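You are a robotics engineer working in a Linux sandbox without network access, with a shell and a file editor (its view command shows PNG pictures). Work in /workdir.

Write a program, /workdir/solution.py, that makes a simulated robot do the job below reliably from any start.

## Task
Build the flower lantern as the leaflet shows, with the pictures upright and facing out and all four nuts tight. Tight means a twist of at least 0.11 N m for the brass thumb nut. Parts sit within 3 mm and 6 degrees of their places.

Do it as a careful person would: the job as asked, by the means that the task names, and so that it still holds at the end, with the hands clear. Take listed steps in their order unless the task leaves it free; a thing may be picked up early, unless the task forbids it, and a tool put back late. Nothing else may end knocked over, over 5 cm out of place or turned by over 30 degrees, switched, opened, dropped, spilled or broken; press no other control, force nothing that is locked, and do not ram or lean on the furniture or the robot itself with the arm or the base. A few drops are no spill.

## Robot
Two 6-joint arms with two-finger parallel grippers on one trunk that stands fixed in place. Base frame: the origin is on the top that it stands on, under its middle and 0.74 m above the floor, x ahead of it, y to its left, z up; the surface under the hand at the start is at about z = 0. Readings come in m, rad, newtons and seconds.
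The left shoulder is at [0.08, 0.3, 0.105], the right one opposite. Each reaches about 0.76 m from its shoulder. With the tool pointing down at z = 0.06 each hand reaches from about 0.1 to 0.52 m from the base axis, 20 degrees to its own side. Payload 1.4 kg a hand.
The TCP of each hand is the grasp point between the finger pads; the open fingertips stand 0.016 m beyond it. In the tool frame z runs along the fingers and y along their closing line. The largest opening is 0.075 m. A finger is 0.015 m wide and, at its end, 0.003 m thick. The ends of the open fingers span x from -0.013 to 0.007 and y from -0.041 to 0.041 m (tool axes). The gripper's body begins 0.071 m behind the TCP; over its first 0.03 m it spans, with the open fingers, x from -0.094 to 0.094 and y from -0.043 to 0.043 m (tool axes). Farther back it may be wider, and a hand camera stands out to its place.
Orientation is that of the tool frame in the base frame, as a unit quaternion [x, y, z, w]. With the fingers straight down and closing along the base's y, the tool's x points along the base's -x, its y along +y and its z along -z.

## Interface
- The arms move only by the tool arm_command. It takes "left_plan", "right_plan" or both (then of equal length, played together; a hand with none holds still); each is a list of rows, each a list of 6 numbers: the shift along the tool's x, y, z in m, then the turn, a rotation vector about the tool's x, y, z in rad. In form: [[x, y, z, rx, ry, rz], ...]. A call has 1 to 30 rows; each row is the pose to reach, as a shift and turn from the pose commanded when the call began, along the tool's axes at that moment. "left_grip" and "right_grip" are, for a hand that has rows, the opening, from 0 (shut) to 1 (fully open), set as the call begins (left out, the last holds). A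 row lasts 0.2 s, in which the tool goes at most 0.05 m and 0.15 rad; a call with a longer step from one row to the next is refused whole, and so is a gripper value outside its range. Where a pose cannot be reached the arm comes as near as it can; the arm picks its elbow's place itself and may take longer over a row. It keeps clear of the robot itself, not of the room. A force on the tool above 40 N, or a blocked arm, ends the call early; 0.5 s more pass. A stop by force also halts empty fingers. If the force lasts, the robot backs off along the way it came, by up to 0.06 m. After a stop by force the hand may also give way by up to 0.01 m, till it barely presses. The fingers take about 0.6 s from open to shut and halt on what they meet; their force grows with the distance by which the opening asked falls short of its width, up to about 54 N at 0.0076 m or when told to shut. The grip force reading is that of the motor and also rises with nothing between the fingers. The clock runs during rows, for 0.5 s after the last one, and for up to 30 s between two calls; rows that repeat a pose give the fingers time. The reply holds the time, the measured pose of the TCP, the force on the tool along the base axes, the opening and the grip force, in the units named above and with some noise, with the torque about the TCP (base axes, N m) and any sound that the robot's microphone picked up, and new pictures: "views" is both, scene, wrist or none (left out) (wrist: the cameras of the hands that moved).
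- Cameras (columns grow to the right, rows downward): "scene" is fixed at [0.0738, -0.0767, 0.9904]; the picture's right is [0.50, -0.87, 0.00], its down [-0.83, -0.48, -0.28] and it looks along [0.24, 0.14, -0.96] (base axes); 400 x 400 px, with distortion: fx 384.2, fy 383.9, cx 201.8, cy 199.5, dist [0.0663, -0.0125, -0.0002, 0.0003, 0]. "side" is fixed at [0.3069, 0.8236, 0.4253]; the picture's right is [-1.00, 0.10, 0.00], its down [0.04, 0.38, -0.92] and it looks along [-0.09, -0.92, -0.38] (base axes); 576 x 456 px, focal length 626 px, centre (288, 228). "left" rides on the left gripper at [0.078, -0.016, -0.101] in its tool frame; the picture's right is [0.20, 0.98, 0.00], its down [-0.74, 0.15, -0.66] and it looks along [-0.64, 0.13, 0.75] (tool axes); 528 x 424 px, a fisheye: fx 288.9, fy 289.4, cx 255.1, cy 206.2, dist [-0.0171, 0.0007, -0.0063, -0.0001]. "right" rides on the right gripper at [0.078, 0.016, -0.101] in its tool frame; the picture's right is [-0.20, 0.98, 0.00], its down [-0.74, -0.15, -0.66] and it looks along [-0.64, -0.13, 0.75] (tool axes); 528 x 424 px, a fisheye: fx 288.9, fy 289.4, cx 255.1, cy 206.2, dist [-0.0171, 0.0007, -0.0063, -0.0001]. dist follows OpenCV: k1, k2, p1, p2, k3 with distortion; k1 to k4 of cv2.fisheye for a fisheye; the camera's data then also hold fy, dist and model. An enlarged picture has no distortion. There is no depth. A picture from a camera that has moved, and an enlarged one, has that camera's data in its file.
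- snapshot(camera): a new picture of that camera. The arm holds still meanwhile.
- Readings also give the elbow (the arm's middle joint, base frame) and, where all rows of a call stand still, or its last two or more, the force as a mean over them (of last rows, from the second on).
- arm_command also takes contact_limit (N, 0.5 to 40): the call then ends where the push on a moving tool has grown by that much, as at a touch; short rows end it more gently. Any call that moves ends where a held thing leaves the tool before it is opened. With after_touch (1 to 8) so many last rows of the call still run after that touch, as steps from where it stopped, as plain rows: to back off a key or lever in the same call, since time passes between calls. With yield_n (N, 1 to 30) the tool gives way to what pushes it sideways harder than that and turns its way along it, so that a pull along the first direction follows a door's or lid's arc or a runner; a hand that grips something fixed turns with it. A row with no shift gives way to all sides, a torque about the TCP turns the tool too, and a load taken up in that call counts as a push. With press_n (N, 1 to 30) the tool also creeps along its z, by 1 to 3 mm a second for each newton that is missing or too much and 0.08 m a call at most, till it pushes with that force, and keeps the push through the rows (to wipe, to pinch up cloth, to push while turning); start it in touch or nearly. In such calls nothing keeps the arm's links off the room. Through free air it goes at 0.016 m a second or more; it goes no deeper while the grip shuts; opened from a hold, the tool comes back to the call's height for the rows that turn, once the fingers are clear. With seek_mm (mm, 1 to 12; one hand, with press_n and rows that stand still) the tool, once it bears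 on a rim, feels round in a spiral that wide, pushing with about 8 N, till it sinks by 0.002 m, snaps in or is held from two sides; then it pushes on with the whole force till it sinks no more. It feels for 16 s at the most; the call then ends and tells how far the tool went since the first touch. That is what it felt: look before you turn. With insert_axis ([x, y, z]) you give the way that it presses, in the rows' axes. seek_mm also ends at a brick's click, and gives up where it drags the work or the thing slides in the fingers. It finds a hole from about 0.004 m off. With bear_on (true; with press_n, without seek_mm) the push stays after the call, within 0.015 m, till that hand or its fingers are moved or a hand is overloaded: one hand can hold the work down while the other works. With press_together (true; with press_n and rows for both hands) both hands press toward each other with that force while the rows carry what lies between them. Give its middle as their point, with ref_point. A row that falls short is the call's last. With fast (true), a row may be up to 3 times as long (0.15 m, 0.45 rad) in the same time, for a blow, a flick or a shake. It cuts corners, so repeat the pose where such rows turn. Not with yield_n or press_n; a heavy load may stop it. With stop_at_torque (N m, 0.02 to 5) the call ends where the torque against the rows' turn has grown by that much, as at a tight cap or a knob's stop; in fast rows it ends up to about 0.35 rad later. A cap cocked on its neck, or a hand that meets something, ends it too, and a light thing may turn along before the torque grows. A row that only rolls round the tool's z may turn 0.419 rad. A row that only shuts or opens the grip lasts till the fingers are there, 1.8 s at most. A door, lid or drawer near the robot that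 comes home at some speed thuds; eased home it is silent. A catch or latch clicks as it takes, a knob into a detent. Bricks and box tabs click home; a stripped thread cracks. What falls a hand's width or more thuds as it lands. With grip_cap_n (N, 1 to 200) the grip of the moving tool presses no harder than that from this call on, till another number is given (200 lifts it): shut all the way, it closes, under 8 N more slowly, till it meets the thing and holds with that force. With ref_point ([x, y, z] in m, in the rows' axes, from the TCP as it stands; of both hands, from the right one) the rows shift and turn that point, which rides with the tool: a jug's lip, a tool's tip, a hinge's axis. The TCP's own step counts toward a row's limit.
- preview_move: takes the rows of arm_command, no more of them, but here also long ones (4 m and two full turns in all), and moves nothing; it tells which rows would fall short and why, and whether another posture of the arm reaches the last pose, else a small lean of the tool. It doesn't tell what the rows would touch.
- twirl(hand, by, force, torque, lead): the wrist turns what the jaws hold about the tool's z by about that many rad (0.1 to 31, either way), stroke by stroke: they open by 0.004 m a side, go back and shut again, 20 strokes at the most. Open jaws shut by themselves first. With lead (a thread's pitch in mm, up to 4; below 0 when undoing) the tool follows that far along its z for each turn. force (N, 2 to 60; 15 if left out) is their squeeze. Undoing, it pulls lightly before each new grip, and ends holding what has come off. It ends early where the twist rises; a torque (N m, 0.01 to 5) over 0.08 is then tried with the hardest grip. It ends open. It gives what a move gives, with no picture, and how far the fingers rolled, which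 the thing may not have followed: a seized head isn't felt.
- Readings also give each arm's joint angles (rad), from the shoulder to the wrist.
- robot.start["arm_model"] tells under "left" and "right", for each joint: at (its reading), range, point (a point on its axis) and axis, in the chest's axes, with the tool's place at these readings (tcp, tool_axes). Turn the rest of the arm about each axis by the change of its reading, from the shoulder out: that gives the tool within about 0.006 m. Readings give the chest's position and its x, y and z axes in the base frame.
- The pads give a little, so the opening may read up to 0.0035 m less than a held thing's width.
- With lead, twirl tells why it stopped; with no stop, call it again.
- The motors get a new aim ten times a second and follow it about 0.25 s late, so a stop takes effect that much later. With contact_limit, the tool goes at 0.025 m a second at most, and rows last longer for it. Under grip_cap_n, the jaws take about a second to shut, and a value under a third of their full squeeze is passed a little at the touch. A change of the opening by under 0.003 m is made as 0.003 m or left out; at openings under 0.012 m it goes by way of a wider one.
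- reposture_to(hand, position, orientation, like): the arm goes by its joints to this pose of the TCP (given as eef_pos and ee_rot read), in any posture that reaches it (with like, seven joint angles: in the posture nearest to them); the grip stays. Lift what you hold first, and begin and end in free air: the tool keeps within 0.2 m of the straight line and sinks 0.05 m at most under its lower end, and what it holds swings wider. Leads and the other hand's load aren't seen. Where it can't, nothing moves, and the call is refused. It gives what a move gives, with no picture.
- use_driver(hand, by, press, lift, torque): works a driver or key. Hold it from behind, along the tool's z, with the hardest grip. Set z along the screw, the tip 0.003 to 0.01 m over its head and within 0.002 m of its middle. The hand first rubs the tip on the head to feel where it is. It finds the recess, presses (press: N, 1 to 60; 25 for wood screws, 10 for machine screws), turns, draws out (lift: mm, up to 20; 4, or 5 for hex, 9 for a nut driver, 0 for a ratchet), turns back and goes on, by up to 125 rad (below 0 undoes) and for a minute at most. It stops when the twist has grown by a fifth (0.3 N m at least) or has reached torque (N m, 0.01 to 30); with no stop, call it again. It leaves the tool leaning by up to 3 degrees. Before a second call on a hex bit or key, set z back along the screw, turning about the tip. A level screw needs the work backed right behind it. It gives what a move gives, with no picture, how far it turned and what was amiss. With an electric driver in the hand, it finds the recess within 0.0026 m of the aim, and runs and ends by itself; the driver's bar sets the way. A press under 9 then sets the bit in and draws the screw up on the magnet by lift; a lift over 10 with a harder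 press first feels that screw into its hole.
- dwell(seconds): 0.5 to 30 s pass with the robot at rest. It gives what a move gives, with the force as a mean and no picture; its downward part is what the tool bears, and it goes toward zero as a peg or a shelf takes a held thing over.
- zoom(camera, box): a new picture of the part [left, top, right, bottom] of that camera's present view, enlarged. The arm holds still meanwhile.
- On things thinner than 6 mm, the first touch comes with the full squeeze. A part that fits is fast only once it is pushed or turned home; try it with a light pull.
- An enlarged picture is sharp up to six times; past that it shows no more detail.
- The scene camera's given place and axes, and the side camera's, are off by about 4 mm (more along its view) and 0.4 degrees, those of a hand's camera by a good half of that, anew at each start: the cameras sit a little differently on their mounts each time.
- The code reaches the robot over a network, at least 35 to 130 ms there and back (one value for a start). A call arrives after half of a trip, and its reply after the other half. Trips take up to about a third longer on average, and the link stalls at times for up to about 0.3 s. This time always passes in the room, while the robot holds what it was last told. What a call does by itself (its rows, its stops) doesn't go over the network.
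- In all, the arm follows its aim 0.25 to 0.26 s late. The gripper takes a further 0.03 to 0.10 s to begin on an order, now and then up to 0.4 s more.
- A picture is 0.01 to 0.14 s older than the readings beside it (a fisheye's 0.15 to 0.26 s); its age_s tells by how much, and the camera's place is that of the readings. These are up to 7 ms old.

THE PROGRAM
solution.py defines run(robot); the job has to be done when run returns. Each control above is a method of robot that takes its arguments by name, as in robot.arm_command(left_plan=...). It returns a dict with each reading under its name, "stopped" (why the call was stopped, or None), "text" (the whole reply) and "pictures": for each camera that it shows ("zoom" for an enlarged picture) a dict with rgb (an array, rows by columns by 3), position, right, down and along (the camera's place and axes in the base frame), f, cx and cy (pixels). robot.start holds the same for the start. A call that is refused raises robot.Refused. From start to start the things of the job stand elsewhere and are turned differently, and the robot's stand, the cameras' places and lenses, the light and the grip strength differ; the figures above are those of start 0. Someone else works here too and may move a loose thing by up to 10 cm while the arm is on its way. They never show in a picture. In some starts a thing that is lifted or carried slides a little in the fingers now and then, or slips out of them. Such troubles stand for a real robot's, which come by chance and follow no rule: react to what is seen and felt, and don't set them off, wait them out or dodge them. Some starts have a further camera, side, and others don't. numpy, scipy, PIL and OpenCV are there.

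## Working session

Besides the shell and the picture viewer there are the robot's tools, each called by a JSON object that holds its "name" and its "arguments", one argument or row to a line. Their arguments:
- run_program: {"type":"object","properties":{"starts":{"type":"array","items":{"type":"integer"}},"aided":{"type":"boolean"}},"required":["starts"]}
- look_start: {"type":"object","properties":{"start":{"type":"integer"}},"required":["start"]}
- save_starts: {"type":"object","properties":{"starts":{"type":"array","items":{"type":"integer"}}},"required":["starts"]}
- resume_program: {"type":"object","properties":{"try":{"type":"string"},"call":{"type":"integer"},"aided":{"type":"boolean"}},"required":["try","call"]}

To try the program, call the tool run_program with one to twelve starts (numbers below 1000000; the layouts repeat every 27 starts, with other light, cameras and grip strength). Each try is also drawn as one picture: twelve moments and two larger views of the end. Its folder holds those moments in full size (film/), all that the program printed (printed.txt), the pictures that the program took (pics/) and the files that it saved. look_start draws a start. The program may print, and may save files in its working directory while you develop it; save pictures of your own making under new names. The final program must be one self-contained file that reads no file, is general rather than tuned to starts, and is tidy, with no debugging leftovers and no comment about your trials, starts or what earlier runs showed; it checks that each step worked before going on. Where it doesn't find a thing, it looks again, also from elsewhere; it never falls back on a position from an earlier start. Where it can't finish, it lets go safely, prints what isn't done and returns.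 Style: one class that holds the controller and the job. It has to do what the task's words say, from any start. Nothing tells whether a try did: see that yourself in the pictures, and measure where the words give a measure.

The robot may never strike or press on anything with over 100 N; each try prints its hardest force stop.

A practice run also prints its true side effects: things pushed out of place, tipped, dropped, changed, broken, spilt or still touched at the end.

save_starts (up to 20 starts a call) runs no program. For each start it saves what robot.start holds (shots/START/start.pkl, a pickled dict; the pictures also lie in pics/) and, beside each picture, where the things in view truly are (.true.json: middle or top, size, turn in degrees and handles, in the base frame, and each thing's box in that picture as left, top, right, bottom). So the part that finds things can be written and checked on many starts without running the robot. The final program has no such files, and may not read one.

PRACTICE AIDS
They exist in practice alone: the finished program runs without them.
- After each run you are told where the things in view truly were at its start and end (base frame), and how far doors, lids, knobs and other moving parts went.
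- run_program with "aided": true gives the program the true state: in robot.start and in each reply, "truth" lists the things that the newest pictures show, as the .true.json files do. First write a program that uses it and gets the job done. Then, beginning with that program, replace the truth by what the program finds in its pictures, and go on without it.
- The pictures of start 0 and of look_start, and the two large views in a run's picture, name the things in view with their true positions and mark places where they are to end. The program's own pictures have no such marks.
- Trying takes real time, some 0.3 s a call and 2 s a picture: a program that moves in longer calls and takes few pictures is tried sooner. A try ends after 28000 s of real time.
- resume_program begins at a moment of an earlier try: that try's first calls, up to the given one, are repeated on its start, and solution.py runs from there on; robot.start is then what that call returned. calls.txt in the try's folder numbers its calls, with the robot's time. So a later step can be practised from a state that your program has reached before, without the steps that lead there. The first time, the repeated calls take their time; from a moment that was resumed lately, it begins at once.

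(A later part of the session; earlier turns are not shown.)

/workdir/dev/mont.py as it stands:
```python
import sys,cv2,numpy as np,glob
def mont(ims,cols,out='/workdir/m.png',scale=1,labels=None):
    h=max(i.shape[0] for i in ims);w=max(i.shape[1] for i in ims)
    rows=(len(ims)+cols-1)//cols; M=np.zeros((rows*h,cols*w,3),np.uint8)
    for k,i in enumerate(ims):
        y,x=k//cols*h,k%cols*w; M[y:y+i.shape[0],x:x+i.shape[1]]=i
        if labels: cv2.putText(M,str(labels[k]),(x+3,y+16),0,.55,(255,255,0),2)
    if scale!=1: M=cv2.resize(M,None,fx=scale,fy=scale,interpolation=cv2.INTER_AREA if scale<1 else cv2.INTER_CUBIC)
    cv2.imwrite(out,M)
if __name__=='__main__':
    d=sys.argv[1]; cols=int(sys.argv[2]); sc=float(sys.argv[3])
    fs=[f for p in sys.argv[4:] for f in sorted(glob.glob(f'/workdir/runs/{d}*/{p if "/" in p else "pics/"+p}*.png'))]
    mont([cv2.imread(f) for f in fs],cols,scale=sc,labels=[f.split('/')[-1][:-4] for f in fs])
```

```bash
cd /workdir/dev; cat p5_job.py
```

```text
    # ------------------------------------------------------------------ keeping track of things

    def move_lantern(self, at):
        self.base.pose = at
        for part in self.placed():
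            part.pose = at @ part.on_base

    def refit(self, arm, thing, views, doubt, at=None):
        """Locates a thing anew, within some doubt of where it was. Returns whether it was seen there."""
        at = thing.pose if at is None else at
        fit = self.fit(thing, views, at, doubt + carried(self.eye_cov(arm), (at - self.eye(arm))[:3, 3]))
        if fit.share >= SEEN:
            thing.pose = fit.pose
            if thing.state == "placed":
                thing.on_base = inverse(self.base.pose) @ fit.pose
        return fit.share >= SEEN

    def refit_lantern(self, arm, views, shift=0.001):
        """Locates the lantern anew by its base and, once that is on, its frame. Returns whether it was seen."""
        seen = False
        for part in self.placed("frame") + [self.base]:
            on_base = inverse(self.base.pose) @ part.pose
            standing = pose([*self.base.pose[:2, 3], MAT_TOP], Z * yaw_of(self.base.pose)) @ on_base
            for doubt in [0.4 * MM] if seen else [shift, shift + 0.004]:
                if self.refit(arm, part, views, flat(doubt, doubt / 0.06), standing):
                    part.on_base, seen = on_base, True
                    self.move_lantern(part.pose @ inverse(on_base))
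                    break
        return seen

    def view_lantern(self, arm, *subjects, shift=0.001):
        """Looks at the lantern and at some points, and locates it. Returns the pictures."""
        views = self.look(arm, *subjects or [place(self.base.pose, prism(square(BASE), 0, ROD_TOP))])
        if not self.refit_lantern(arm, views, shift):
            raise Trouble("the lantern is not where it was")
        return views

    def holds(self, arm):
        return arm.held is not None and arm.opening > HANDLING[arm.held.kind].width * 0.8 - MM

    def held_pose(self, arm):
        return self.tool(arm) @ arm.in_hand

    def fit_held(self, arm, views, shifts, angles):
        """Fits the held thing, with doubts in millimetres and degrees in the plane of the pads and out of it."""
        tool, at = self.tool(arm), self.eye(arm) @ arm.in_eye
        doubt = spread(np.take(shifts, [0, 1, 0]) * MM, np.take(angles, [1, 0, 1]) * DEG, tool)
        return self.fit(arm.held, views, at, carried(doubt, at[:3, 3] - place(tool, Z * 0.005)))

    def refit_held(self, arm, views):
        """Measures how the held thing lies in the fingers, where it may have slid."""
        if not self.holds(arm):
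            raise Trouble(f"the {arm.held.kind} has left the fingers")
        stayed = self.fit_held(arm, views, (0.3, 0.08), (0.3, 0.05))
        slid = self.fit_held(arm, views, (5, 0.08), (5, 0.05))
        best = slid if slid.share > stayed.share + 0.06 and slid.count > 30 else stayed
        if best.share < 0.3 and best.count > 30:
            raise Trouble(f"the {arm.held.kind} is not seen in the fingers")
        arm.in_hand = inverse(self.tool(arm)) @ best.pose
        if best is slid:
            arm.in_eye = inverse(self.eye(arm)) @ best.pose

    # ------------------------------------------------------------------ taking and letting go

    def park(self, arm):
        """Takes a hand out of the way of the other one and of the scene camera."""
        if abs(arm.q - PARKED).max() > 0.1:
            self.travel(arm, self.tool(arm, PARKED))

    def call_up(self, arm):
        """Makes an arm the one that works."""
        self.park(next(other for other in self.arms.values() if other is not arm))
        self.working = arm
        if arm.anchors < ANCHORS:
            self.calibrate(arm)

    def take(self, plan):
        """Comes down on a thing, located once more from close by, and grips it."""
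        arm, thing, how = plan.arm, plan.thing, HANDLING[plan.thing.kind]
        self.call_up(arm)
        in_stand = thing.kind == "panel" and thing.state == "loose"
        top = self.above(arm, plan.start @ plan.grasp, how.rise)
        lookouts = [pose(-back * in_stand * thing.pose[:3, 1]) @ top for back in (0.04, 0.03, 0.02, 0.01, 0.0)]
        self.travel(arm, self.reachable(arm, lookouts), how.gape)
        offset, corners = inverse(thing.pose) @ plan.start, place(thing.pose, thing.shape.corners)
        if thing.state == "placed":
            self.view_lantern(arm)
        elif not self.relocate(arm, thing, self.look(arm, corners)):
            raise Trouble(f"the {thing.kind} is not where it was")
        start = level(thing.pose) if in_stand else thing.pose @ offset
        target = start @ plan.grasp
        self.settle(arm, self.above(arm, target, how.rise), np.array([2, 2, 4]) * MM)
        self.glide(arm, target, stride=0.01, hold=0)
        self.settle(arm, target, np.array([0.8, 0.8, 1.2]) * MM, tries=5)
        arm.held, arm.in_hand = thing, inverse(plan.grasp)
        self.grip(arm, 0, how.force, rows=4)
        if not self.holds(arm):
            raise Trouble(f"the {thing.kind} was missed")
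        views = self.look(arm, place(start, thing.shape.corners))
        arm.in_eye = inverse(self.eye(arm)) @ self.tool(arm) @ centred(inverse(self.tool(arm)) @ start, plan.grasp)
        fit = self.fit_held(arm, views, (0.4, 0.8), (0.25, 0.6))
        if fit.share >= SEEN:
            arm.in_eye = inverse(self.eye(arm)) @ fit.pose
        arm.in_hand = inverse(self.tool(arm)) @ self.eye(arm) @ arm.in_eye

    def withdraw(self, arm, height):
        """Raises the fingertips straight up."""
        tops = [self.above(arm, self.tool(arm), height, lean) for lean in (2, 3, 1, 4, 0, 6, -2)]
        self.glide(arm, self.reachable(arm, tops))

    def lift(self, arm):
        """Lifts what a hand has taken clear of where it stood."""
        arm.held.state = "held"
        self.withdraw(arm, 0.025)
        if not self.holds(arm):
            raise Trouble(f"the {arm.held.kind} has left the fingers")

    def release(self, arm, rise=True):
        """Opens the fingers and rises from what they held."""
        how, arm.held = HANDLING[arm.held.kind], None
        self.grip(arm, how.width + ROOM)
        if rise:
            self.withdraw(arm, how.rise)

    def relocate(self, arm, thing, views):
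        """Locates a loose thing from close by. Returns whether it was seen."""
        doubt = flat(0.004, 3 * DEG)
        if thing.kind == "panel":
            doubt = spread([0.003, 0.003, 0.3 * MM], np.array([2, 0.2, 2]) * DEG, thing.pose)
        elif thing.kind == "roof":
            doubt = spread([0.004, 0.004, 0.001], np.array([2, 2, 3]) * DEG)
        elif thing.kind in ("nut", "candle"):
            doubt = flat(0.004, 0.1 * DEG if abs(thing.pose[2, 2]) > 0.7 else 8 * DEG)
        return self.refit(arm, thing, views, doubt)

    def set_aside(self, plan):
        """Takes a loose thing and sets it down as planned."""
        arm, thing = plan.arm, plan.thing
        self.take(plan)
        self.lift(arm)
        self.travel(arm, pose(Z * 0.03) @ plan.end @ inverse(arm.in_hand))
        self.refit_held(arm, self.look(arm, place(self.held_pose(arm), thing.shape.corners)))
        self.lower(arm, plan.end, 0, stride=0.008)
        self.settle(arm, plan.end @ inverse(arm.in_hand), np.array([3, 3, 1]) * MM, tries=3)
        thing.pose, thing.state = self.held_pose(arm), "loose"
        self.release(arm)
        if thing.kind == "nut":
            middle = place(thing.pose, Z * NUT_MIDDLE)
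            floor = pose([*middle[:2], self.floor(middle)], Z * np.arctan2(-thing.pose[0, 1], thing.pose[1, 1]))
            thing.pose = floor @ resting("nut", np.round(tilt_of(thing.pose) / (np.pi / 2)) * np.pi / 2)

    def steer(self, plan):
        """Slides the lantern over the mat, holding it by one of its parts."""
        arm, handle = plan.arm, plan.thing
        self.take(plan)
        self.glide(arm, *(plan.bases @ handle.on_base @ inverse(arm.in_hand)), stride=0.008)
        self.move_lantern(level(self.held_pose(arm) @ inverse(handle.on_base)))
        self.release(arm)
        self.view_lantern(arm, shift=0.003)

    # ------------------------------------------------------------------ fitting parts into the lantern

    def sight(self, arm, seat):
        """Measures the held part and its seat in the same pictures. Returns the seat's pose."""
        part = arm.held
        corners = place(self.held_pose(arm), part.shape.corners)
        views = self.view_lantern(arm, np.r_[corners, corners - Z * 0.025])
        self.refit_held(arm, views)
        goal = self.base.pose @ seat
        if part.kind == "panel":
            posts = sorted(self.placed("post"), key=lambda post: np.linalg.norm(post.pose[:3, 3] - goal[:3, 3]))[:2]
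            ends = []
            for post in posts:
                self.refit(arm, post, views, flat(0.4 * MM, DEG), self.base.pose @ post.seat)
                inward = max((X, Y, -X, -Y), key=lambda axis: (post.pose[:3, :3] @ axis) @ (goal - post.pose)[:3, 3])
                ends.append(place(post.pose, inward * (CORE + POST) / 4 + Z * POST_H))
            along = (ends[1] - ends[0]) * np.sign((ends[1] - ends[0]) @ goal[:3, 0])
            goal = pose([*np.mean(ends, 0)[:2], goal[2, 3]], Z * np.arctan2(along[1], along[0]))
        return goal

    def lower(self, arm, goal, height, **options):
        """Moves the held part to a height over a goal."""
        self.glide(arm, pose(Z * height) @ goal @ inverse(arm.in_hand), **options)

    def enter(self, arm, way, points, within):
        """Lines some points of the held part up at the first pose of a way, and follows it. Returns how far they lag."""
        way, points = way @ inverse(arm.in_hand), place(arm.in_hand, points)
        if not self.settle(arm, way[0], np.array(within) * MM, points, way[0] @ arm.in_hand):
            return np.inf
        self.glide(arm, *way[1:], stride=0.003, lead=0.8)
        return (place(self.tool(arm), points) - place(way[-1], points))[:, 2].max()

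    def pass_gate(self, arm, goal, gate):
        """Lowers the held part into a mouth that lies at some height over its goal. Returns whether it went in."""
        kind, how = arm.held.kind, HANDLING[arm.held.kind]
        if kind != "panel":
            points = prism(square(SPAN), 0, 0)[::2] if kind == "frame" else [0 * Z]
            way, within = np.array([pose(Z * (gate + 0.0025)), pose(Z * (gate - 0.0055))]) @ goal, 0.5 * how.play / MM
            return self.enter(arm, way, points, (within, within, 1.5)) < 0.003 + 0.1 * how.rest
        side = np.sign(arm.in_hand[0, 0])
        corner = X * side * PANEL / 2

        def tilted(*stops):
            return np.array([goal @ pose(corner + X * side * out * MM + Z * (gate - depth * MM), Y * side * tilt * DEG)
                             @ pose(-corner) for tilt, out, depth in stops])

        return (self.enter(arm, tilted((6, -1.5, -2.5), (6, -1.5, 5.5)), [corner], (1, 0.25, 1.5)) < 0.003 and
                self.enter(arm, tilted((6, -0.5, 5.5), (6, 2, 6), (2, 2, 7), (0, 1, 8)), [-corner], (2, 0.3, 1.5)) < 0.003)

    def sink(self, arm, goal, *heights):
        """Lets the held part down by stages to some heights over its goal. Returns whether it followed."""
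        for height in heights:
            self.lower(arm, goal, height, stride=0.008)
            if self.stopped or (self.held_pose(arm) - goal)[2, 3] > max(height, 0) + 0.004:
                return False
        return True

    def insert(self, arm, seat):
        """Carries the held part over its seat and down into it, looking before each mouth and at the end."""
        part, how, misses = arm.held, HANDLING[arm.held.kind], 0

        def over(goal, height, aside=0.0):
            return pose(Z * height) @ goal @ inverse(arm.in_hand) @ pose(Y * arm.side * aside)

        self.travel(arm, self.reachable(arm, [over(self.base.pose @ seat, how.drop - less * MM, how.aside) for less in (0, 2, 4)]))
        for _ in range(16):
            goal = self.sight(arm, seat)
            off = place(self.held_pose(arm), part.shape.corners) - place(goal, part.shape.corners)
            height, astray = off[:, 2].max(), np.linalg.norm(off[:, :2].mean(0))
            if height < how.rest + 0.002 and astray < 0.003:
                return
            gates = [gate for gate in how.gates if gate < height + 0.0025]
            if not gates:
                self.lower(arm, goal, how.rest - 0.004)
            elif astray > 0.005 and height > how.gates[0]:
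                self.glide(arm, over(goal, gates[0] + 0.008, how.aside), over(goal, gates[0] + 0.007), stride=0.005)
            else:
                dither = unit((goal - self.eye(arm))[:3, 3] * [1, 1, 0]) * how.play * (0, 0, 1, -1, 2, -2)[misses % 6]
                if not (self.pass_gate(arm, pose(dither) @ goal, gates[0]) and (gates[0] < 0.01 or self.sink(
                        arm, goal, *[gates[0] - 0.018] * (gates[0] > 0.03), gates[1] + 0.005 if gates[1:] else -0.001))):
                    misses, up = misses + 1, gates[0] + 0.008 - (self.held_pose(arm) - goal)[2, 3]
                    self.glide(arm, pose(Z * max(up, 0.004)) @ self.tool(arm), stride=0.005)
        raise Trouble(f"the {part.kind} does not go into its place")

    def install(self, plan):
        """Takes a part, puts it in its seat, lets go and checks that it is there."""
        arm, part, how = plan.arm, plan.thing, HANDLING[plan.thing.kind]
        seat = inverse(self.base.pose) @ plan.end
        self.take(plan)
        self.lift(arm)
        self.insert(arm, seat)
        part.state, part.seat, part.on_base = "placed", seat, pose(Z * how.rest) @ seat
        self.move_lantern(self.base.pose)
        self.release(arm, rise=part.kind != "nut")
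        views = self.view_lantern(arm, place(part.pose, part.shape.corners))
        if not self.refit(arm, part, views, spread(0.7 * MM, DEG)):
            raise Trouble(f"the {part.kind} is not seen in its place")

    # ------------------------------------------------------------------ the nuts

    def swing(self, arm, tools, width):
        """Sets the fingers and then swings the tool briskly through some poses."""
        q = self.aim(arm, tools)
        q += arm.bias + STICTION * np.tanh(np.diff(np.r_[[arm.q], q], axis=0) / 0.01)
        corners = np.r_[[self.joints(arm, arm.command)], np.clip(q, Q_MIN, Q_MAX)]
        self.follow(arm, corners, stride=0.14, hold=0, width=width, fast=True, grip_cap_n=200)

    def tighten(self, arm, tool, press):
        """Turns a seated nut with the hardest grip, pressing the lantern onto the mat. Returns the greatest twist."""
        self.grip(arm, 0, rows=3)
        inward = unit((self.base.pose - tool)[:3, 3] * [1, 1, 0])
        start, axis, twists = self.tool(arm), pose(place(tool, [-0.001, 0, 0.011])), [0.0]
        for angle in np.arange(0, 50, 5) * DEG:
            q = self.aim(arm, axis @ spin(2, -angle) @ inverse(axis) @ start)
            slope = np.array([gap(self.forward(arm, q), self.forward(arm, q + step)) for step in 1e-5 * np.eye(6)]) / 1e-5
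            q += slope[:, :3] @ (press * (0.1 * inward - Z)) / STIFFNESS
            self.follow(arm, [np.clip(q, Q_MIN, Q_MAX)], hold=0)
            twists.append(abs((q - arm.q)[5]) * STIFFNESS[5])
            if twists[-1] > TWIST_AIM or (max(twists) > 0.15 and twists[-1] < max(twists[:-1]) - 0.01):
                break
        self.twists = twists
        self.follow(arm, [arm.q])
        self.grip(arm, 2 * NUT + ROOM)
        return max(twists)

    def screw(self, arm, nut):
        """Runs a nut down its rod, stroke by stroke, and tightens it."""
        wide, tries, turned = 2 * NUT + ROOM, 0, 0.0
        while turned < 3 * NUT_START / THREAD_PITCH * 2 * np.pi and tries < 4:
            views = self.view_lantern(arm, place(nut.pose, nut.shape.corners), shift=0.0015)
            rod = self.base.pose @ nut.seat
            guess = pose(Z * np.clip((nut.pose - rod)[2, 3], 0, NUT_START)) @ rod
            if not self.refit(arm, nut, views, spread([0.2 * MM, 0.2 * MM, MM], 0.1 * DEG), guess):
                raise Trouble("a nut is not seen on its rod")
            height = max((nut.pose - rod)[2, 3], 0.0)
            stroke = self.plan_stroke(arm, rod[:3, 3] + Z * height)
            if not stroke:
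                raise Trouble("a nut cannot be turned where it is")
            rows, pitch = stroke.tools, THREAD_PITCH * stroke.angle / (2 * np.pi)
            self.glide(arm, *rows[:np.argmin([np.linalg.norm(gap(self.tool(arm), row)) for row in rows]) + 1][::-1], width=wide)
            left = height
            for _ in range(min(int(np.ceil(height / pitch + 0.3)), 3) if height > 0.25 * MM or not tries else 0):
                rows = pose(-Z * pitch * (left > pitch)) @ rows
                self.swing(arm, rows[1:], 2 * NUT - 0.0037)
                if arm.opening < arm.width + 0.7 * MM:
                    raise Trouble("a nut has left the fingers")
                self.swing(arm, rows[-2::-1], wide)
                left, turned = max(left - pitch, 0), turned + stroke.angle
            nut.on_base = pose(Z * left) @ nut.seat
            self.move_lantern(self.base.pose)
            if height < 0.4 * MM:
                tries += 1
                self.settle(arm, rows[1], np.array([0.7, 0.7, 1.5]) * MM, tries=4)
                nut.twist = self.tighten(arm, rows[1], 10 + 2 * tries)
                if nut.twist > TWIST_ENOUGH:
                    self.withdraw(arm, 0.03)
                    return
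        raise Trouble("a nut does not become tight")
```

```bash
cd /workdir/dev; cat p4_plan.py; cat xh.py x7.py x8.py mk.sh ed.py
```

```text
    # ------------------------------------------------------------------ planning

    def loose(self, kind):
        return [thing for thing in self.things if thing.kind == kind and thing.state == "loose"]

    def placed(self, kind=None):
        return [thing for thing in self.things if thing.state == "placed" and kind in (None, thing.kind)]

    def free_seats(self, kind):
        """Where the missing parts of a kind belong, in the frame of the lantern's base."""
        top = POCKET_FLOOR + POST_H
        first = dict(candle=pose(Z * RECESS_FLOOR), post=pose([SPAN / 2, SPAN / 2, POCKET_FLOOR]),
                     panel=pose([0, -SPAN / 2, PLATE]), frame=pose(Z * top),
                     nut=pose([SPAN / 2, SPAN / 2, top + FRAME_T]), roof=pose(Z * (top + FRAME_T - LIP_H)))[kind]
        return np.array([seat for seat in spin(2, np.arange(COUNTS[kind]) * np.pi / 2) @ first
                         if all(np.linalg.norm((seat - part.seat)[:3, 3]) > 0.01 for part in self.placed(kind))])

    def free_spots(self, thing):
        """Some places for setting a thing down: the roomiest on the mat, and the one where it is."""
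        spots = place(self.mat, MAT_SPOTS[(abs(MAT_SPOTS[:, :2]) < MAT_HALF - 0.025).all(1)])
        room = np.minimum(KDTree(self.obstacles([thing])[:, :2]).query(spots[:, :2])[0], 0.07)
        picks = [np.r_[thing.pose[:2, 3], self.floor(thing.pose[:3, 3])]]
        for spot in spots[np.argsort(0.05 * spots[:, 0] - room)][:np.sum(room > 0.03)]:
            if len(picks) < 20 and np.linalg.norm(spot - picks, axis=1).min() > 0.035:
                picks.append(spot)
        return np.array([pose(spot) for spot in picks])

    @staticmethod
    def above(arm, tools, height, lean=2.0):
        """Poses over some others, the fingertips straight up, the hand leaning outward as the wrist needs it."""
        tips = tools[..., :3, 3] + tools[..., :3, 2] * FINGER_END
        outward = unit((tips - FOOT * [1, arm.side, 1]) * [1, 1, 0])
        leans = Rotation.from_rotvec(np.cross(outward, Z).reshape(-1, 3) * lean * height).as_matrix()
        raised = tools.copy()
        raised[..., :3, :3] = leans.reshape(*tips.shape, 3) @ tools[..., :3, :3]
        raised[..., :3, 3] = tips + Z * height - raised[..., :3, 2] * FINGER_END
        return raised

    def reachable(self, arm, tools):
        """The first of some poses that an arm reaches with ease, or else the one that it reaches best."""
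        return tools[np.argmax(np.minimum(self.slack(self.aim(arm, np.array(tools))), 0.02))]

    def strain(self, arm, tools, rise=0.0, drop=0.0):
        """A cost for coming down to poses, empty or with a part: low where the joints are well within their ranges."""
        q = self.aim(arm, np.array([tools, self.above(arm, pose(Z * drop) @ tools, rise)]))
        slack = self.slack(q).min(0)
        return np.where(slack > 0.025, 0.06 / (abs(slack) + 0.02) + 0.25 * abs(q[0, ..., 5]) + 0.4 * (not arm.anchors), np.inf)

    def crowding(self, arm, tool, top, cloud, width):
        """A cost for how near an open hand comes to things between two poses."""
        room = self.hand_clearance(arm, np.r_[[tool], line(tool, top, 0.012)], cloud, width)
        return max(0.0, 0.006 / room - 0.75) if room > 0.002 else np.inf

    def plan(self, thing, starts, ends, drop, grasps, costs, start_costs=0.0, end_costs=0.0):
        """The best way to bring a thing from one of some like poses to one of some others; or None."""
        how, options = HANDLING[thing.kind], []
        for arm in self.arms.values():
            take = self.strain(arm, starts @ grasps[:, None], how.rise) + start_costs
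            give = self.strain(arm, ends @ grasps[:, None], drop=drop) + end_costs
            total = costs[:, None, None] + take[:, :, None] + give[:, None]
            options += [(total[g, s, e], arm.name, g, s, e) for g, s, e in np.argwhere(np.isfinite(total))]
        cloud, best = self.obstacles([thing]), None

        @functools.lru_cache(maxsize=None)
        def crowding(name, g, index, giving):
            arm, tool = self.arms[name], (ends if giving else starts)[index] @ grasps[g]
            if giving:
                return self.crowding(arm, tool, pose(Z * drop) @ tool, cloud, how.width + ROOM)
            return self.crowding(arm, tool, self.above(arm, tool, how.rise), cloud, how.gape)

        for cost, name, g, s, e in sorted(options):
            if best and cost >= best.cost:
                break
            for index, giving in ((s, False), (e, True)):
                cost += crowding(name, g, index, giving) if np.isfinite(cost) else 0
            if cost < (best.cost if best else np.inf):
                best = Record(cost=cost, thing=thing, arm=self.arms[name], grasp=grasps[g], start=starts[s], end=ends[e])
        return best

    def plan_upright(self, thing, goals, drop):
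        """The best way to bring a thing that stands upright to one of some poses; or None."""
        how = HANDLING[thing.kind]
        ends = (goals[:, None] @ how.turns).reshape(-1, 4, 4)
        starts = (level(thing.pose) if thing.kind == "panel" else thing.pose) @ how.turns
        plan = self.plan(thing, starts, ends, drop, how.grasps, how.costs)
        if thing.kind == "nut" and (not plan or plan.cost > 3.5):
            askew = [pose(Z * (NUT_MIDDLE + MM), X * angle * DEG) @ pose(-Z * NUT_MIDDLE) for angle in (0, 7, -7, 14, -14)]
            plan = self.plan(thing, np.concatenate([starts @ tilt for tilt in askew]), ends, drop, how.grasps, how.costs,
                             np.repeat([0, 0.7, 0.7, 1.6, 1.6], len(starts)))
        return plan

    def plan_seating(self, thing):
        return self.plan_upright(thing, self.base.pose @ self.free_seats(thing.kind), HANDLING[thing.kind].drop)

    def plan_tipping(self, nut):
        """The best way to tip a nut a quarter turn toward upright, or else to lay it where that can be done; or None.

        The hand leans one way as it takes the nut and the other way as it lets go; the nut falls the last degrees.
        """
        def grasps(tilt, leans):
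            return inverse(resting("nut", tilt)) @ np.array([
                grasp((0.0025 * (lean < -20), 0), heading * DEG, lean * DEG, 0.002) for heading, lean in leans])

        how, cloud = HANDLING["nut"], self.obstacles([nut])
        tipping, plain = [(0, -32), (180, 47)], list(itertools.product((0, 180), range(-20, 35, 10)))
        tilt = np.pi if tilt_of(nut.pose) > 135 * DEG else np.pi / 2
        floor = pose([*place(nut.pose, Z * NUT_MIDDLE)[:2], self.floor(nut.pose[:3, 3])])
        headings = how.turns if tilt == np.pi else spin(2, [np.arctan2(nut.pose[1, 2], nut.pose[0, 2])])
        starts, spots = floor @ headings @ resting("nut", tilt), (self.free_spots(nut)[:, None] @ how.turns).reshape(-1, 4, 4)
        next_time = np.full(len(spots), np.inf)
        for arm, held in itertools.product(self.arms.values(), grasps(np.pi / 2, tipping)):
            tools = spots @ resting("nut", np.pi / 2) @ held
            costs = self.strain(arm, tools, how.rise)
            for i in np.flatnonzero(costs < np.minimum(next_time, 2)):
                if self.clearance([(gripper_shape(arm.side, 40), tools[i:i + 1])], cloud, floor=False) > 0.012:
                    next_time[i] = costs[i]
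        return (self.plan(nut, starts, pose(Z * 0.002) @ spots @ resting("nut", tilt - 79 * DEG), 0.03, grasps(tilt, tipping),
                          np.zeros(2), end_costs=next_time if tilt == np.pi else 0.0)
                or self.plan(nut, starts, spots @ resting("nut", tilt), 0.03, grasps(tilt, plain), np.zeros(len(plain)),
                             end_costs=next_time))

    def plan_steering(self, part):
        """How best to move the lantern, by a part of it, so that it suits the next part; or None.

        For a panel it is turned till its empty sides can be reached; from any other part it is drawn away.
        """
        middle, turning = self.base.pose[:3, 3], part.kind == "panel"
        shifts = np.array(list(itertools.product(*[np.arange(-12, 13) * 0.005] * 2, [0])))
        cloud = place(inverse(self.base.pose), self.obstacles([self.base, *self.placed()]))[:, :2]
        room = KDTree(cloud).query(shifts[:, :2], p=2 if turning else np.inf)[0] - BASE * (0.71 if turning else 0.5)
        centres = place(level(self.base.pose), shifts)
        room = np.minimum(room, (MAT_HALF - 0.07 - abs(place(inverse(self.mat), centres)[:, :2])).min(1))
        others = np.array([thing.pose[:3, 3] for thing in (self.loose("nut") if turning else []) + [part]])
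        apart = np.minimum(np.linalg.norm(centres[:, None] - others, axis=2), 0.15).min(1)
        centre = centres[np.argmax(np.minimum(room, 0.008) + 0.3 * apart - 0.04 * np.linalg.norm(shifts, axis=1) - 0.03 * centres[:, 0])]
        half = 20 * turning
        bases = pose(centre) @ spin(2, np.arange(-half, half + 1) * 10 * DEG) @ pose(-middle) @ self.base.pose
        costs = 0.02 * abs(np.arange(-half, half + 1))
        if turning:
            how = HANDLING["panel"]
            tools = bases[:, None, None] @ self.free_seats("panel")[:, None] @ how.grasps
            seating = np.min([(self.strain(arm, tools, drop=how.drop) + self.strain(arm, level(part.pose) @ how.grasps, how.rise)
                               + how.costs).min(2) for arm in self.arms.values()], axis=0)
            costs = costs + np.minimum(seating, seating.min() + 4).sum(1)
        best = None
        for handle, arm in itertools.product(self.placed("frame") or self.placed("panel") or self.placed("post"), self.arms.values()):
            how, cloud = HANDLING[handle.kind], self.obstacles([handle])
            grasps = (how.turns[:, None] @ how.grasps).reshape(-1, 4, 4)
            strain = self.strain(arm, bases[:, None] @ handle.on_base @ grasps, how.rise)
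            strain[half] = np.maximum(strain[half], self.strain(arm, handle.pose @ grasps, how.rise))
            worst = np.r_[np.maximum.accumulate(strain[half::-1])[:0:-1], np.maximum.accumulate(strain[half:])]
            total = costs[:, None] + 0.4 * (worst + np.tile(how.costs, len(how.turns))) + 1.5 * (not arm.anchors)
            for g in np.argsort(total.min(0)):
                end, tool = np.argmin(total[:, g]), handle.pose @ grasps[g]
                if total[end, g] >= (best.cost if best else np.inf):
                    break
                cost = total[end, g] + self.crowding(arm, tool, self.above(arm, tool, how.rise), cloud, how.gape)
                if cost < (best.cost if best else np.inf):
                    best = Record(cost=cost, thing=handle, arm=arm, grasp=grasps[g], start=handle.pose,
                                  bases=bases[np.linspace(half, end, abs(end - half) + 1).round().astype(int)])
        return best

    def plan_stroke(self, arm, axis):
        """The clockwise turn of the tool round a nut on its rod that runs it down the fastest; or None.

        Its rows are spaced so that no joint moves fast enough to take the fingers off the nut's axis.
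        """
        radial, best = axis - FOOT * [1, arm.side, 1], None
        headings = np.arctan2(radial[1], radial[0]) + np.arange(120, -121, -2.5) * DEG
        for lean in range(0, 34, 3):
            tools = pose(axis) @ spin(2, headings) @ grasp((0, 0), 0, lean * DEG, 0.0045)
            q = self.aim(arm, tools)
            lengths = (abs(np.gradient(q, axis=0)) / STROKE_STEPS).max(1)
            runs, count = ndimage.label((self.slack(q) > 0.035) & (lengths < 0.3))
            for inside in (np.flatnonzero(runs == run + 1) for run in range(count)):
                angle, reached = headings[inside[0]] - headings[inside[-1]], np.cumsum(lengths[inside])
                pace = angle / (reached[-1] + 6)
                if angle > 60 * DEG and (not best or pace > best.pace):
                    rows = np.searchsorted(reached, np.linspace(reached[0], reached[-1], int(reached[-1]) + 2))
                    best = Record(arm=arm, pace=pace, angle=angle, tools=tools[inside[rows]])
        return best
def before_method(name, before):
    old = getattr(LanternBuilder, name)
    def new(self, *a, **k):
        before(self, *a, **k); return old(self, *a, **k)
    setattr(LanternBuilder, name, new)
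def _lean(G): return round(np.arctan2(-G[2, 0], -G[2, 2]) / DEG)
for _n in ('install', 'steer', 'set_aside'):
    before_method(_n, lambda B, p, _n=_n: log('==', _n.upper(), p.thing.kind, p.arm.name, 'at', p.start[:3, 3] * 1e3, 'lean', _lean(p.grasp), 'cost', round(p.cost, 1), *((f'turn {wrap(yaw_of(p.bases[-1]) - yaw_of(B.base.pose)) / DEG:.0f}', (p.bases[-1] - B.base.pose)[:2, 3] * 1e3) if _n == 'steer' else ())))
wrap_method('take', lambda B, r, p: log('TOOK', p.thing.kind, 'opening', p.arm.opening, mmdeg(gap(inverse(p.grasp), p.arm.in_hand))))
wrap_method('enter', lambda B, r, arm, *a: log('   lag', round(r * 1e3, 1), 'F', arm.force))
wrap_method('sight', lambda B, g, arm, seat: log('   REL', arm.held.kind, mmdeg(gap(g, B.held_pose(arm))), 'F', arm.force))
wrap_method('tighten', lambda B, r, *a: log('   TWIST', round(r, 3), np.array(B.twists) * 100))
wrap_method('install', lambda B, r, p: log('   SEATED', p.thing.kind, mmdeg(gap(p.thing.seat, p.thing.on_base))))
wrap_method('steer', lambda B, r, p: log('   STEERED', mmdeg(gap(p.bases[-1], B.base.pose))))
def _refit(B, r, arm, thing, *a):
    if thing.kind == 'nut' and thing.state == 'placed': log('   nut', r, mmdeg(gap(thing.seat, thing.on_base))[:22])
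wrap_method('refit', _refit)
def vs_truth(thing, at):
    h = dict(base=.135, post=POST_H, panel=PANEL_H, frame=.008, nut=NUT_H, candle=.061, roof=ROOF_H)[thing.kind]
    c = place(at, Z * h / 2); ts = [t for t in getattr(SPY, 'truth', []) if t['name'].endswith(thing.kind)]
    if not ts: return ''
    t = min(ts, key=lambda t: np.linalg.norm(t['centre'] - c)); return f"T{np.round((c - t['centre']) * 1e3, 1)} tilt {tilt_of(at) / DEG:.1f}/{t['tilt']}"
wrap_method('refit_held', lambda B, r, arm, views: log('   HELD', mmdeg(gap(B.plan_now, arm.in_hand)), vs_truth(arm.held, B.held_pose(arm))))
def _took(B, r, p): B.plan_now = p.arm.in_hand; log('   GRIPPED', vs_truth(p.thing, B.held_pose(p.arm)))
wrap_method('take', _took)
wrap_method('settle', lambda B, r, *a, **k: r or log('   not settled'))
def true(B, *names, low=.0):
    seen = {}
    for cam in ('scene', 'side'):
        if cam in CAMS or cam == 'scene':
            try: seen.update({(t['name'], tuple(t['centre'])): t for t in B.robot.snapshot(camera=cam).get('truth', [])})
            except Exception: pass
    for t in seen.values():
        if any(t['name'].endswith(n) for n in names) and t['centre'][2] > low: log('      TRUE', t['name'], t['centre'], t['yaw'], t['tilt'])
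CAMS = ('side',)
KINDS = ('candle', 'post', 'panel', 'frame', 'nut', 'roof')
def job(B):
    try:
        for kind in KINDS:
            while not B.done(kind):
                B.advance(kind); save_state(B)
        for a in B.arms.values(): B.park(a)
        log('ALL DONE'); print('ALL DONE', SPY.time)
    except Exception as e:
        log('FAILED', repr(e), ' '.join(f'{f.name}:{f.lineno}' for f in _tb.extract_tb(e.__traceback__)[1:] if f.name != 'new')); save_state(B)
        true(B, *KINDS, 'base'); print('FAILED', repr(e), SPY.time)
    finally: flush()
def run(robot):
    global VERBOSE
    VERBOSE = 2
    B = begin(robot); by_truth(B); B.rise()
    for a in B.arms.values(): B.park(a)
    by_truth(B); log({k: len(B.loose(k)) for k in KINDS}); save_state(B)
    job(B)
def run(robot):
    global VERBOSE
    VERBOSE = 2
    B = begin(robot); B.find_mat(); log('mat', B.mat[:3, 3], yaw_of(B.mat) / DEG)
    truth = B.robot.start['truth'] + B.robot.snapshot(camera='scene')['truth']
    for i in range(6):
        B.explore(); log('explored', B.working.name, len(B.views), B.unseen.sum())
    B.truth = truth + SPY.alltruth; save_state(B)
#!/bin/bash
cd /workdir/dev; cat p[0-9]_*.py truth.py dbg.py $@ > ../solution.py
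python3 -m py_compile ../solution.py
def sub(f, a, b, n=1):
    s = open('/workdir/dev/' + f).read(); assert s.count(a) >= 1, (f, a); open('/workdir/dev/' + f, 'w').write(s.replace(a, b, n))
def method(f, name, text):
    "replaces a method of the class"
    import re
    s = open('/workdir/dev/' + f).read(); m = re.search(r'^(    @staticmethod\n)?    def ' + name + r'\(.*?(?=^    def |^    @|^    # ---|^\S|\Z)', s, re.S | re.M)
    tail = '\n' if m.end() < len(s) and text else ''
    open('/workdir/dev/' + f, 'w').write(s[:m.start()] + (text.strip('\n') + '\n' if text else '') + tail + s[m.end():])
```

```bash
cd /workdir/dev; cat dbg.py truth.py off.py mock.py; cat ../runs/026_start55/log.txt | head -40
```

```text
# ---- development only: logging
import time as _time, pickle as _pickle, os as _os, traceback as _tb
np.set_printoptions(precision=2, suppress=True, linewidth=200, sign=' ')
class Spy:
    def __init__(s, r): s.r = r; s.start = r.start; s.Refused = r.Refused; s.n = 0; s.last = r.start; s.t0 = _time.time(); s.time = 0; s.alltruth = []
    def __getattr__(s, name):
        def f(**k):
            s.n += 1; t0 = _time.time(); rep = getattr(s.r, name)(**k); TIMES[name] = TIMES.get(name, 0) + _time.time() - t0
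            s.truth = rep.get('truth', []); s.alltruth += s.truth
            if name != 'zoom':
                s.last = rep if 'time_s' in rep else s.last; s.time = rep.get('time_s', s.time)
                if rep.get('stopped'): log('STOPPED', name, rep['stopped'])
                for l in rep['text'].split('\n'):
                    if not l.startswith(('left', 'right', 'chest', 'time_s', 'taken')) and l.strip(): log('   TEXT', l[:260])
            return rep
        return f
SPY = None; TIMES = {}; LOG = open('log.txt', 'w')
def log(*a): print(f'[{SPY.n} {SPY.time:.0f}s {_time.time() - SPY.t0:.0f}r]', *a, file=LOG, flush=True)
def mmdeg(g): return f'{g[:3] * 1e3}mm {g[3:] / DEG}deg'
def draw(B, view, items):
    im = np.clip(view.rgb * 1.2, 0, 255).astype(np.uint8)[..., ::-1].copy()
    for edges, at, bl in items:
        l = B.outline(view, edges, at, bl)
        if not l.shows.any(): continue
        o, c = B.match(view, l, 2.)
        for p, n, ok in zip(l.pixels[l.shows], l.normals[l.shows], (c > .4) & (abs(o) < 1.3)):
            t = n[::-1] * [1, -1] * 1.5
            cv2.line(im, tuple(((p - t) * 16).astype(int)), tuple(((p + t) * 16).astype(int)), (255, 255, 0) if ok else (0, 0, 255), 1, cv2.LINE_AA, 4)
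    return im[::-1, ::-1].copy() if view.camera in HANDS else im
def wrap_method(name, after):
    if not hasattr(LanternBuilder, name): return
    old = getattr(LanternBuilder, name)
    def new(self, *a, **k):
        r = old(self, *a, **k); after(self, r, *a, **k); return r
    setattr(LanternBuilder, name, new)
VERBOSE = 1; SAVE = True
def _fit(B, r, thing, views, at, prior, edges=None, **k):
    if VERBOSE > 1: log('   fit', thing.kind, thing.state, mmdeg(gap(at, r.pose)), 'share', round(r.share, 2), r.count, 'sd', np.sqrt(np.diag(r.cov))[:3] * 1e3)
    if SAVE:
        for v in views:
            if hasattr(v, 'n'):
                v.items[id(thing)] = (thing.shape.edges if edges is None else edges, r.pose, B.blockers(thing) + v.hand); PENDING[v.n] = (B, v)
PENDING = {}
def flush():
    _os.makedirs('dbg', exist_ok=True)
    for n, (B, v) in PENDING.items(): cv2.imwrite(f'dbg/{n:04d}.jpg', draw(B, v, v.items.values()))
    PENDING.clear()
def _zoom(B, v, *a, **k):
    flush()
    if v: v.n = SPY.n; v.items = {}
wrap_method('fit', _fit); wrap_method('zoom', _zoom)
def _grid(B, r, view, prior):
    if VERBOSE > 1: log('   grid', view.camera, *((mmdeg(gap(view.pose, r.pose)), round(r.share, 2), 'sd', np.sqrt(np.diag(inverse(r.information + np.eye(6))))[:3] * 1e3) if r else ('none',)))
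wrap_method('fit_grid', _grid)
def _anch(old=LanternBuilder.anchor):
    def new(B, arm, view, fit, prior):
        n, eye = arm.anchors, view.pose; old(B, arm, view, fit, prior)
        if view.pose is not eye: log('anchor by edges', arm.name, arm.anchors > n, (B.eye(arm) - eye)[:3, 3] * 1e3)
    LanternBuilder.anchor = new
_anch()
def _cal(B, r, arm):
    sd = np.sqrt(np.diag(arm.cov)); log('calibrated', arm.name, 'foot', mmdeg(arm.error[FOOT_ERROR]), 'off', arm.error[OFFSET] / DEG, 'mount', mmdeg(arm.error[MOUNT]), 'sd', sd[MOUNT][:3] * 1e3, 'lash', arm.error[LASH] / DEG)
wrap_method('calibrate', _cal)
def _settle(B, r, arm, *a, **k):
    if VERBOSE > 2: log('   settled', 'bias', arm.bias * 1e3, 'F', arm.force)
wrap_method('settle', _settle)
def begin(robot):
    global SPY
    SPY = Spy(robot); return LanternBuilder(SPY)
def by_truth(B):
    r = B.robot.snapshot(camera='scene'); t = B.robot.start['truth'] + r['truth']
    B.things = things_from_truth(B, list({(x['name'], round(x['centre'][0], 2), round(x['centre'][1], 2)): x for x in t}.values())); B.mat = mat_from(B.things); B.base = next(t for t in B.things if t.kind == 'base')
    log(len(B.things), 'things')
def save_state(B):
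    flush(); _pickle.dump({k: v for k, v in vars(B).items() if k != 'robot'}, open(f'state{SPY.n}.pkl', 'wb')); log('STATE saved', {k: round(v) for k, v in TIMES.items()}, 'cpu', round(_time.process_time()))
def load_state(robot, path):
    global SPY
    SPY = Spy(robot); B = LanternBuilder.__new__(LanternBuilder); B.robot = SPY; vars(B).update(_pickle.load(open(path, 'rb')))
    SPY.n = int(path.split('state')[-1][:-4])
    for t in B.things: t.shape = SHAPES.get(t.kind, t.shape)
    if 'left_eef_pos' in robot.start: B.take_readings(robot.start)
    return B
def third_view(B, cam, points):
    p = B.robot.start['pictures'].get(cam) or B.robot.snapshot(camera=cam)['pictures'][cam]
    return B.zoom(B.make_view(cam, p), points)

# ---- development only: things from the truth
def things_from_truth(B, truth):
    kinds = {'base': 'base', 'post': 'post', 'panel': 'panel', 'frame': 'frame', 'nut': 'nut', 'candle': 'candle', 'roof': 'roof'}
    seen = {(t['name'], tuple(t['centre'])): t for t in truth}
    out = []
    for t in seen.values():
        kind = next((k for k in kinds if t['name'].endswith(k)), None)
        if kind is None: continue
        R = turn(Z * t['yaw'] * DEG)
        if kind == 'panel': R = R @ turn(-X * 3 * DEG)
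        if kind == 'nut': R = R @ turn(X * t['tilt'] * DEG)
        at = pose(t['centre'], R) @ pose(-Z * t['size'][2] / 2)
        if kind != 'panel' and t['tilt'] == 0: at[2, 3] = round(t['foot_top_z'][0] / .009) * .009
        out.append(Record(kind=kind, pose=at, shape=SHAPES[kind], state='loose', twist=0.))
    for t in list(out):
        k = dict(panel='stand', post='peg').get(t.kind)
        if k: out.append(Record(kind=k, pose=pose([*t.pose[:2, 3], MAT_TOP], Z * yaw_of(t.pose)), shape=SHAPES[k], state='fixed'))
    out.append(Record(kind='rails', pose=mat_from(out) @ pose([.06, -.16, 0], Z * np.pi / 2), shape=SHAPES['rails'], state='fixed'))
    return out
def mat_from(things):
    P = np.array(sorted(t.pose[:3, 3].tolist() for t in things if t.kind == 'post'))
    yaw = np.arctan2(*(P[-1] - P[0])[1::-1])
    return pose([*P.mean(0)[:2], MAT_TOP], Z * yaw) @ pose(-Y * .125)
"offline helpers"
import sys,pickle,glob,numpy as np,cv2,types,time
from mont import mont
np.set_printoptions(precision=2,suppress=True,linewidth=200)
def build(*files):
    m=types.ModuleType('sol'); exec(compile(''.join(open('/workdir/dev/'+f).read() for f in files),'sol','exec'),m.__dict__); return m
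def logpics(run):
    for e in pickle.load(open(glob.glob(f'/workdir/runs/{run}/log.pkl')[0],'rb')):
        if 'pic' in e: yield e,dict(e['pic'],rgb=cv2.imdecode(e['pic']['rgb'],1))
def draw(B,view,items,up=1):
    im=np.clip(view.rgb*1.3,0,255).astype(np.uint8)[...,::-1].copy()
    if up!=1: im=cv2.resize(im,None,fx=up,fy=up,interpolation=cv2.INTER_CUBIC)
    for edges,at,bl in items:
        l=B.outline(view,edges,at,bl)
        if not l.shows.any(): continue
        o,c=B.match(view,l,2.)
        for p,n,ok in zip((l.pixels[l.shows]+.5)*up-.5,l.normals[l.shows],(c>.4)&(abs(o)<1.3)):
            t=n[::-1]*[1,-1]*1.5
            cv2.line(im,tuple(((p-t)*16).astype(int)),tuple(((p+t)*16).astype(int)),(255,255,0) if ok else (0,0,255),1,cv2.LINE_AA,4)
    return im[::-1,::-1].copy() if view.camera in ('left','right') else im
import json,os
PARTS=sorted(f for f in os.listdir('/workdir/dev') if f[0]=='p' and f[1].isdigit() and f[2]=='_')
S=build(*PARTS,'truth.py'); globals().update({k:v for k,v in vars(S).items() if k[0]!='_'})
def truth_of(s): return [t for f in glob.glob(f'/workdir/shots/{s}/pics/*.true.json') for t in json.load(open(f))['things']]
def fake(s):
    d=pickle.load(open(f'/workdir/shots/{s}/start.pkl','rb')); B=S.LanternBuilder(types.SimpleNamespace(start=d))
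    B.things=things_from_truth(B,truth_of(s)); B.mat=mat_from(B.things); B.base=next(t for t in B.things if t.kind=='base'); return B
LAYOUTS=[s for s in range(27) if s!=15]
def state(path):
    B=S.LanternBuilder.__new__(S.LanternBuilder); vars(B).update(pickle.load(open('/workdir/runs/'+path+'.pkl','rb')))
    for t in B.things: t.shape=S.SHAPES.get(t.kind,t.shape)
    return B
def picview(run,n,camera='left'):
    calls=[int(l.split()[0]) for l in open(f'/workdir/runs/{run}/calls.txt') if l.split()[-1]=='zoom']
    fs=sorted(glob.glob(f'/workdir/runs/{run}/pics/*_zoom.png'),key=lambda f:int(f.split('/')[-1].split('_')[0])); f=fs[calls.index(n)+len(fs)-len(calls)]
    j=json.load(open(f[:-4]+'.json')); j['rgb']=cv2.imread(f)[...,::-1]
    return S.LanternBuilder.make_view(camera,j)
"ideal robot: checks the planning and the code paths of the whole job"
from off import *
import traceback
class Ideal:
    def __init__(s,B):
        s.B=B; s.t=0; s.n=0; s.cmd={n:a.read.copy() for n,a in B.arms.items()}; s.read=dict(s.cmd); s.open={n:.075 for n in B.arms}; s.width=0; s.looks=0; s.clip=0
    def reply(s):
        r=dict(stopped=None,time_s=s.t)
        for n in s.cmd:
            r.update({n+'_eef_pos':s.read[n][:3,3],n+'_ee_rot':Rotation.from_matrix(s.read[n][:3,:3]).as_quat(),n+'_opening':s.open[n],n+'_contact_force':[0,0,0],n+'_torque':[0,0,0]})
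        return r
    def arm_command(s,fast=False,**k):
        s.n+=1
        for n,a in s.B.arms.items():
            rows=k.get(n+'_plan')
            if rows is None: continue
            assert 1<=len(rows)<=30
            P=[np.eye(4)]+[pose(r[:3],r[3:]) for r in rows]
            for p,q in zip(P,P[1:]):
                g=gap(p,q); assert np.linalg.norm(g[:3])<=.05*(3 if fast else 1) and np.linalg.norm(g[3:])<=.15*(3 if fast else 1),g
            s.cmd[n]=s.cmd[n]@P[-1]; q=B.joints(a,s.cmd[n])
            d=q-a.q; q=a.q+np.sign(d)*np.maximum(abs(d)-STICTION*.8,0)
            s.read[n]=B.forward(a,np.clip(q,Q_MIN,Q_MAX)); s.t+=.2*len(rows)+.6
            if n+'_grip' in k: s.open[n]=max(k[n+'_grip']*.075,s.width)
        return s.reply()
def mock(s,seed):
    global B
    B=fake(s); R=B.robot=Ideal(B); rng=np.random.default_rng(seed); B.rng=rng
    for a in B.arms.values(): a.error=rng.normal(size=39)*ERROR_SIZES*.8; a.error[LASH]=-.1*DEG; a.error[PLAY]=0
    def look(arm,*sub): arm.anchors+=1; R.t+=.6; R.looks+=1; return []
    B.look=look; B.fit=lambda thing,views,at,prior,*a,**k: Record(pose=at,share=1.,cov=prior,count=99)
    take,tighten=B.take,B.tighten
    def take2(plan): R.width=HANDLING[plan.thing.kind].width; return take(plan)
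    B.take=take2; B.tighten=lambda *a: tighten(*a)*0+.22
    return B,R
if __name__=='__main__':
  seed=int(os.environ.get('SEED',0))
  for s in [int(a) for a in sys.argv[1:]] or LAYOUTS:
    B,R=mock(s,seed*100+s); out=[]; t0=time.process_time()
    for name in ('install','steer','set_aside'):
        def f(plan,old=getattr(B,name),name=name): out.append(dict(install='',steer='S',set_aside='T')[name]+f'{plan.arm.name[0]}{plan.cost:.1f}'); return old(plan)
        setattr(B,name,f)
    try:
        B.unseen=np.ones(len(TABLE_SPOTS))
        for a in B.arms.values(): B.rise(a)
        for a in B.arms.values(): B.park(a)
        for kind in ('candle','post','panel','frame','nut','roof'):
            out.append(kind[:3]+':'); k=0
            while not B.done(kind):
                B.advance(kind); k+=1; assert k<20
        for a in B.arms.values(): B.park(a)
    except Exception as e: out.append('FAIL '+repr(e)+' '+' '.join(f'{f.name}:{f.lineno}' for f in traceback.extract_tb(e.__traceback__)[1:]))
    print(f'{s:2d} {R.t:.0f}s {R.n}c {R.looks}l cpu{time.process_time()-t0:.0f}',' '.join(out),flush=True)
[7 10s 10r] mat [ 0.36 -0.24  0.01] 0.0
[11 17s 17r]    grid left [ 8.55  7.22 -0.73]mm [ 2.8   2.25 -2.46]deg 1.0 sd [ 0.25  0.25  0.23]
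[11 17s 18r] anchor by edges left True [ 8.54 27.21 -0.73]
[14 19s 22r]    grid left [ 1.72 -0.12  2.82]mm [-0.38 -0.46  0.2 ]deg 1.0 sd [ 0.18  0.18  0.25]
[14 19s 22r] anchor by edges left True [ 1.71 -0.11  2.8 ]
[17 22s 26r]    grid left [ 0.49  1.44  0.28]mm [ 0.13  0.04  0.04]deg 1.0 sd [ 0.37  0.29  0.36]
[20 24s 31r]    grid left [-0.68 -0.27 -0.06]mm [ 0.19  0.05 -0.13]deg 1.0 sd [ 0.18  0.17  0.24]
[23 26s 35r]    grid left [-0.2  -0.34  0.85]mm [ 0.09 -0.01  0.06]deg 1.0 sd [ 0.21  0.17  0.21]
[26 29s 39r]    grid left [ 0.57  0.46  0.07]mm [ 0.15 -0.08 -0.02]deg 1.0 sd [ 0.22  0.22  0.25]
[29 32s 43r]    grid left [-1.33  0.24 -0.24]mm [-0.09 -0.17 -0.07]deg 1.0 sd [ 0.29  0.24  0.29]
[29 32s 43r] calibrated left foot [10.66 13.53 -1.88]mm [ 0.38 -0.45  0.06]deg off [-0.42  0.02  0.78  2.38 -2.21 -2.44] mount [ 1.58  0.6  -3.09]mm [-0.08 -0.05 -0.01]deg sd [ 0.71  1.16  0.76] lash [-0.02  0.02 -0.03 -0.02 -0.04 -0.01]
[29 32s 43r] explored left 7 399.68063359000286
[33 39s 51r]    grid right [-7.22  9.9  -3.7 ]mm [-1.16 -2.35 -0.64]deg 1.0 sd [ 0.37  0.29  0.28]
[33 39s 51r] anchor by edges right True [-7.2   9.89 -3.68]
[36 42s 54r]    grid right [ 0.98  8.05  1.45]mm [ 0.19 -0.27  0.15]deg 1.0 sd [ 0.42  0.4   0.36]
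[36 42s 54r] anchor by edges right True [ 0.97  8.02  1.46]
[39 46s 59r]    grid right [ 0.44  1.89 -0.34]mm [-0.53 -0.07 -0.28]deg 1.0 sd [ 0.32  0.32  0.24]
[39 46s 59r] anchor by edges right True [ 0.43  1.84 -0.38]
[42 52s 64r]    grid right [-0.16  0.74 -0.25]mm [-0.3   0.07  0.18]deg 1.0 sd [ 0.14  0.14  0.15]
[45 56s 68r]    grid right [ 0.78  0.95  0.09]mm [ 0.18 -0.25  0.19]deg 1.0 sd [ 0.26  0.18  0.29]
[48 59s 71r]    grid right [ 0.05  1.02 -0.41]mm [-0.18  0.07 -0.09]deg 0.99 sd [ 0.24  0.23  0.29]
[51 62s 77r]    grid right [-1.35 -0.58 -0.08]mm [ 0.33 -0.5   0.26]deg 1.0 sd [ 0.35  0.3   0.41]
[51 62s 77r] calibrated right foot [-11.91  12.35  -0.61]mm [-0.   -0.4   0.01]deg off [ 0.21  0.29 -0.11 -2.32  0.04  0.81] mount [-0.18 -1.48 -0.08]mm [ 0.01  0.02  0.05]deg sd [ 0.66  0.74  0.56] lash [ 0.01 -0.04 -0.05 -0.05  0.02 -0.03]
[51 62s 77r] explored right 14 136.28478463540316
[54 67s 83r]    grid right [ 0.4   1.25 -0.81]mm [-0.19 -0.03  0.04]deg 1.0 sd [ 0.95  0.56  0.85]
[54 67s 83r] explored right 15 116.75576776218007
[56 74s 89r] explored right 16 103.84858771921778
[59 80s 95r]    grid right [-0.27 -2.12 -2.  ]mm [ 0.38 -0.11  0.09]deg 1.0 sd [ 1.34  2.18  2.2 ]
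[59 80s 95r] explored right 17 93.18654728065243
[63 92s 104r]    grid left [-1.5   0.55 -0.36]mm [ 0.14 -0.13 -0.05]deg 1.0 sd [ 0.45  0.35  0.51]
[63 92s 104r] explored left 18 75.67981160470296
[63 92s 104r] STATE saved {'arm_command': 57, 'snapshot': 3, 'zoom': 32} cpu 8
```

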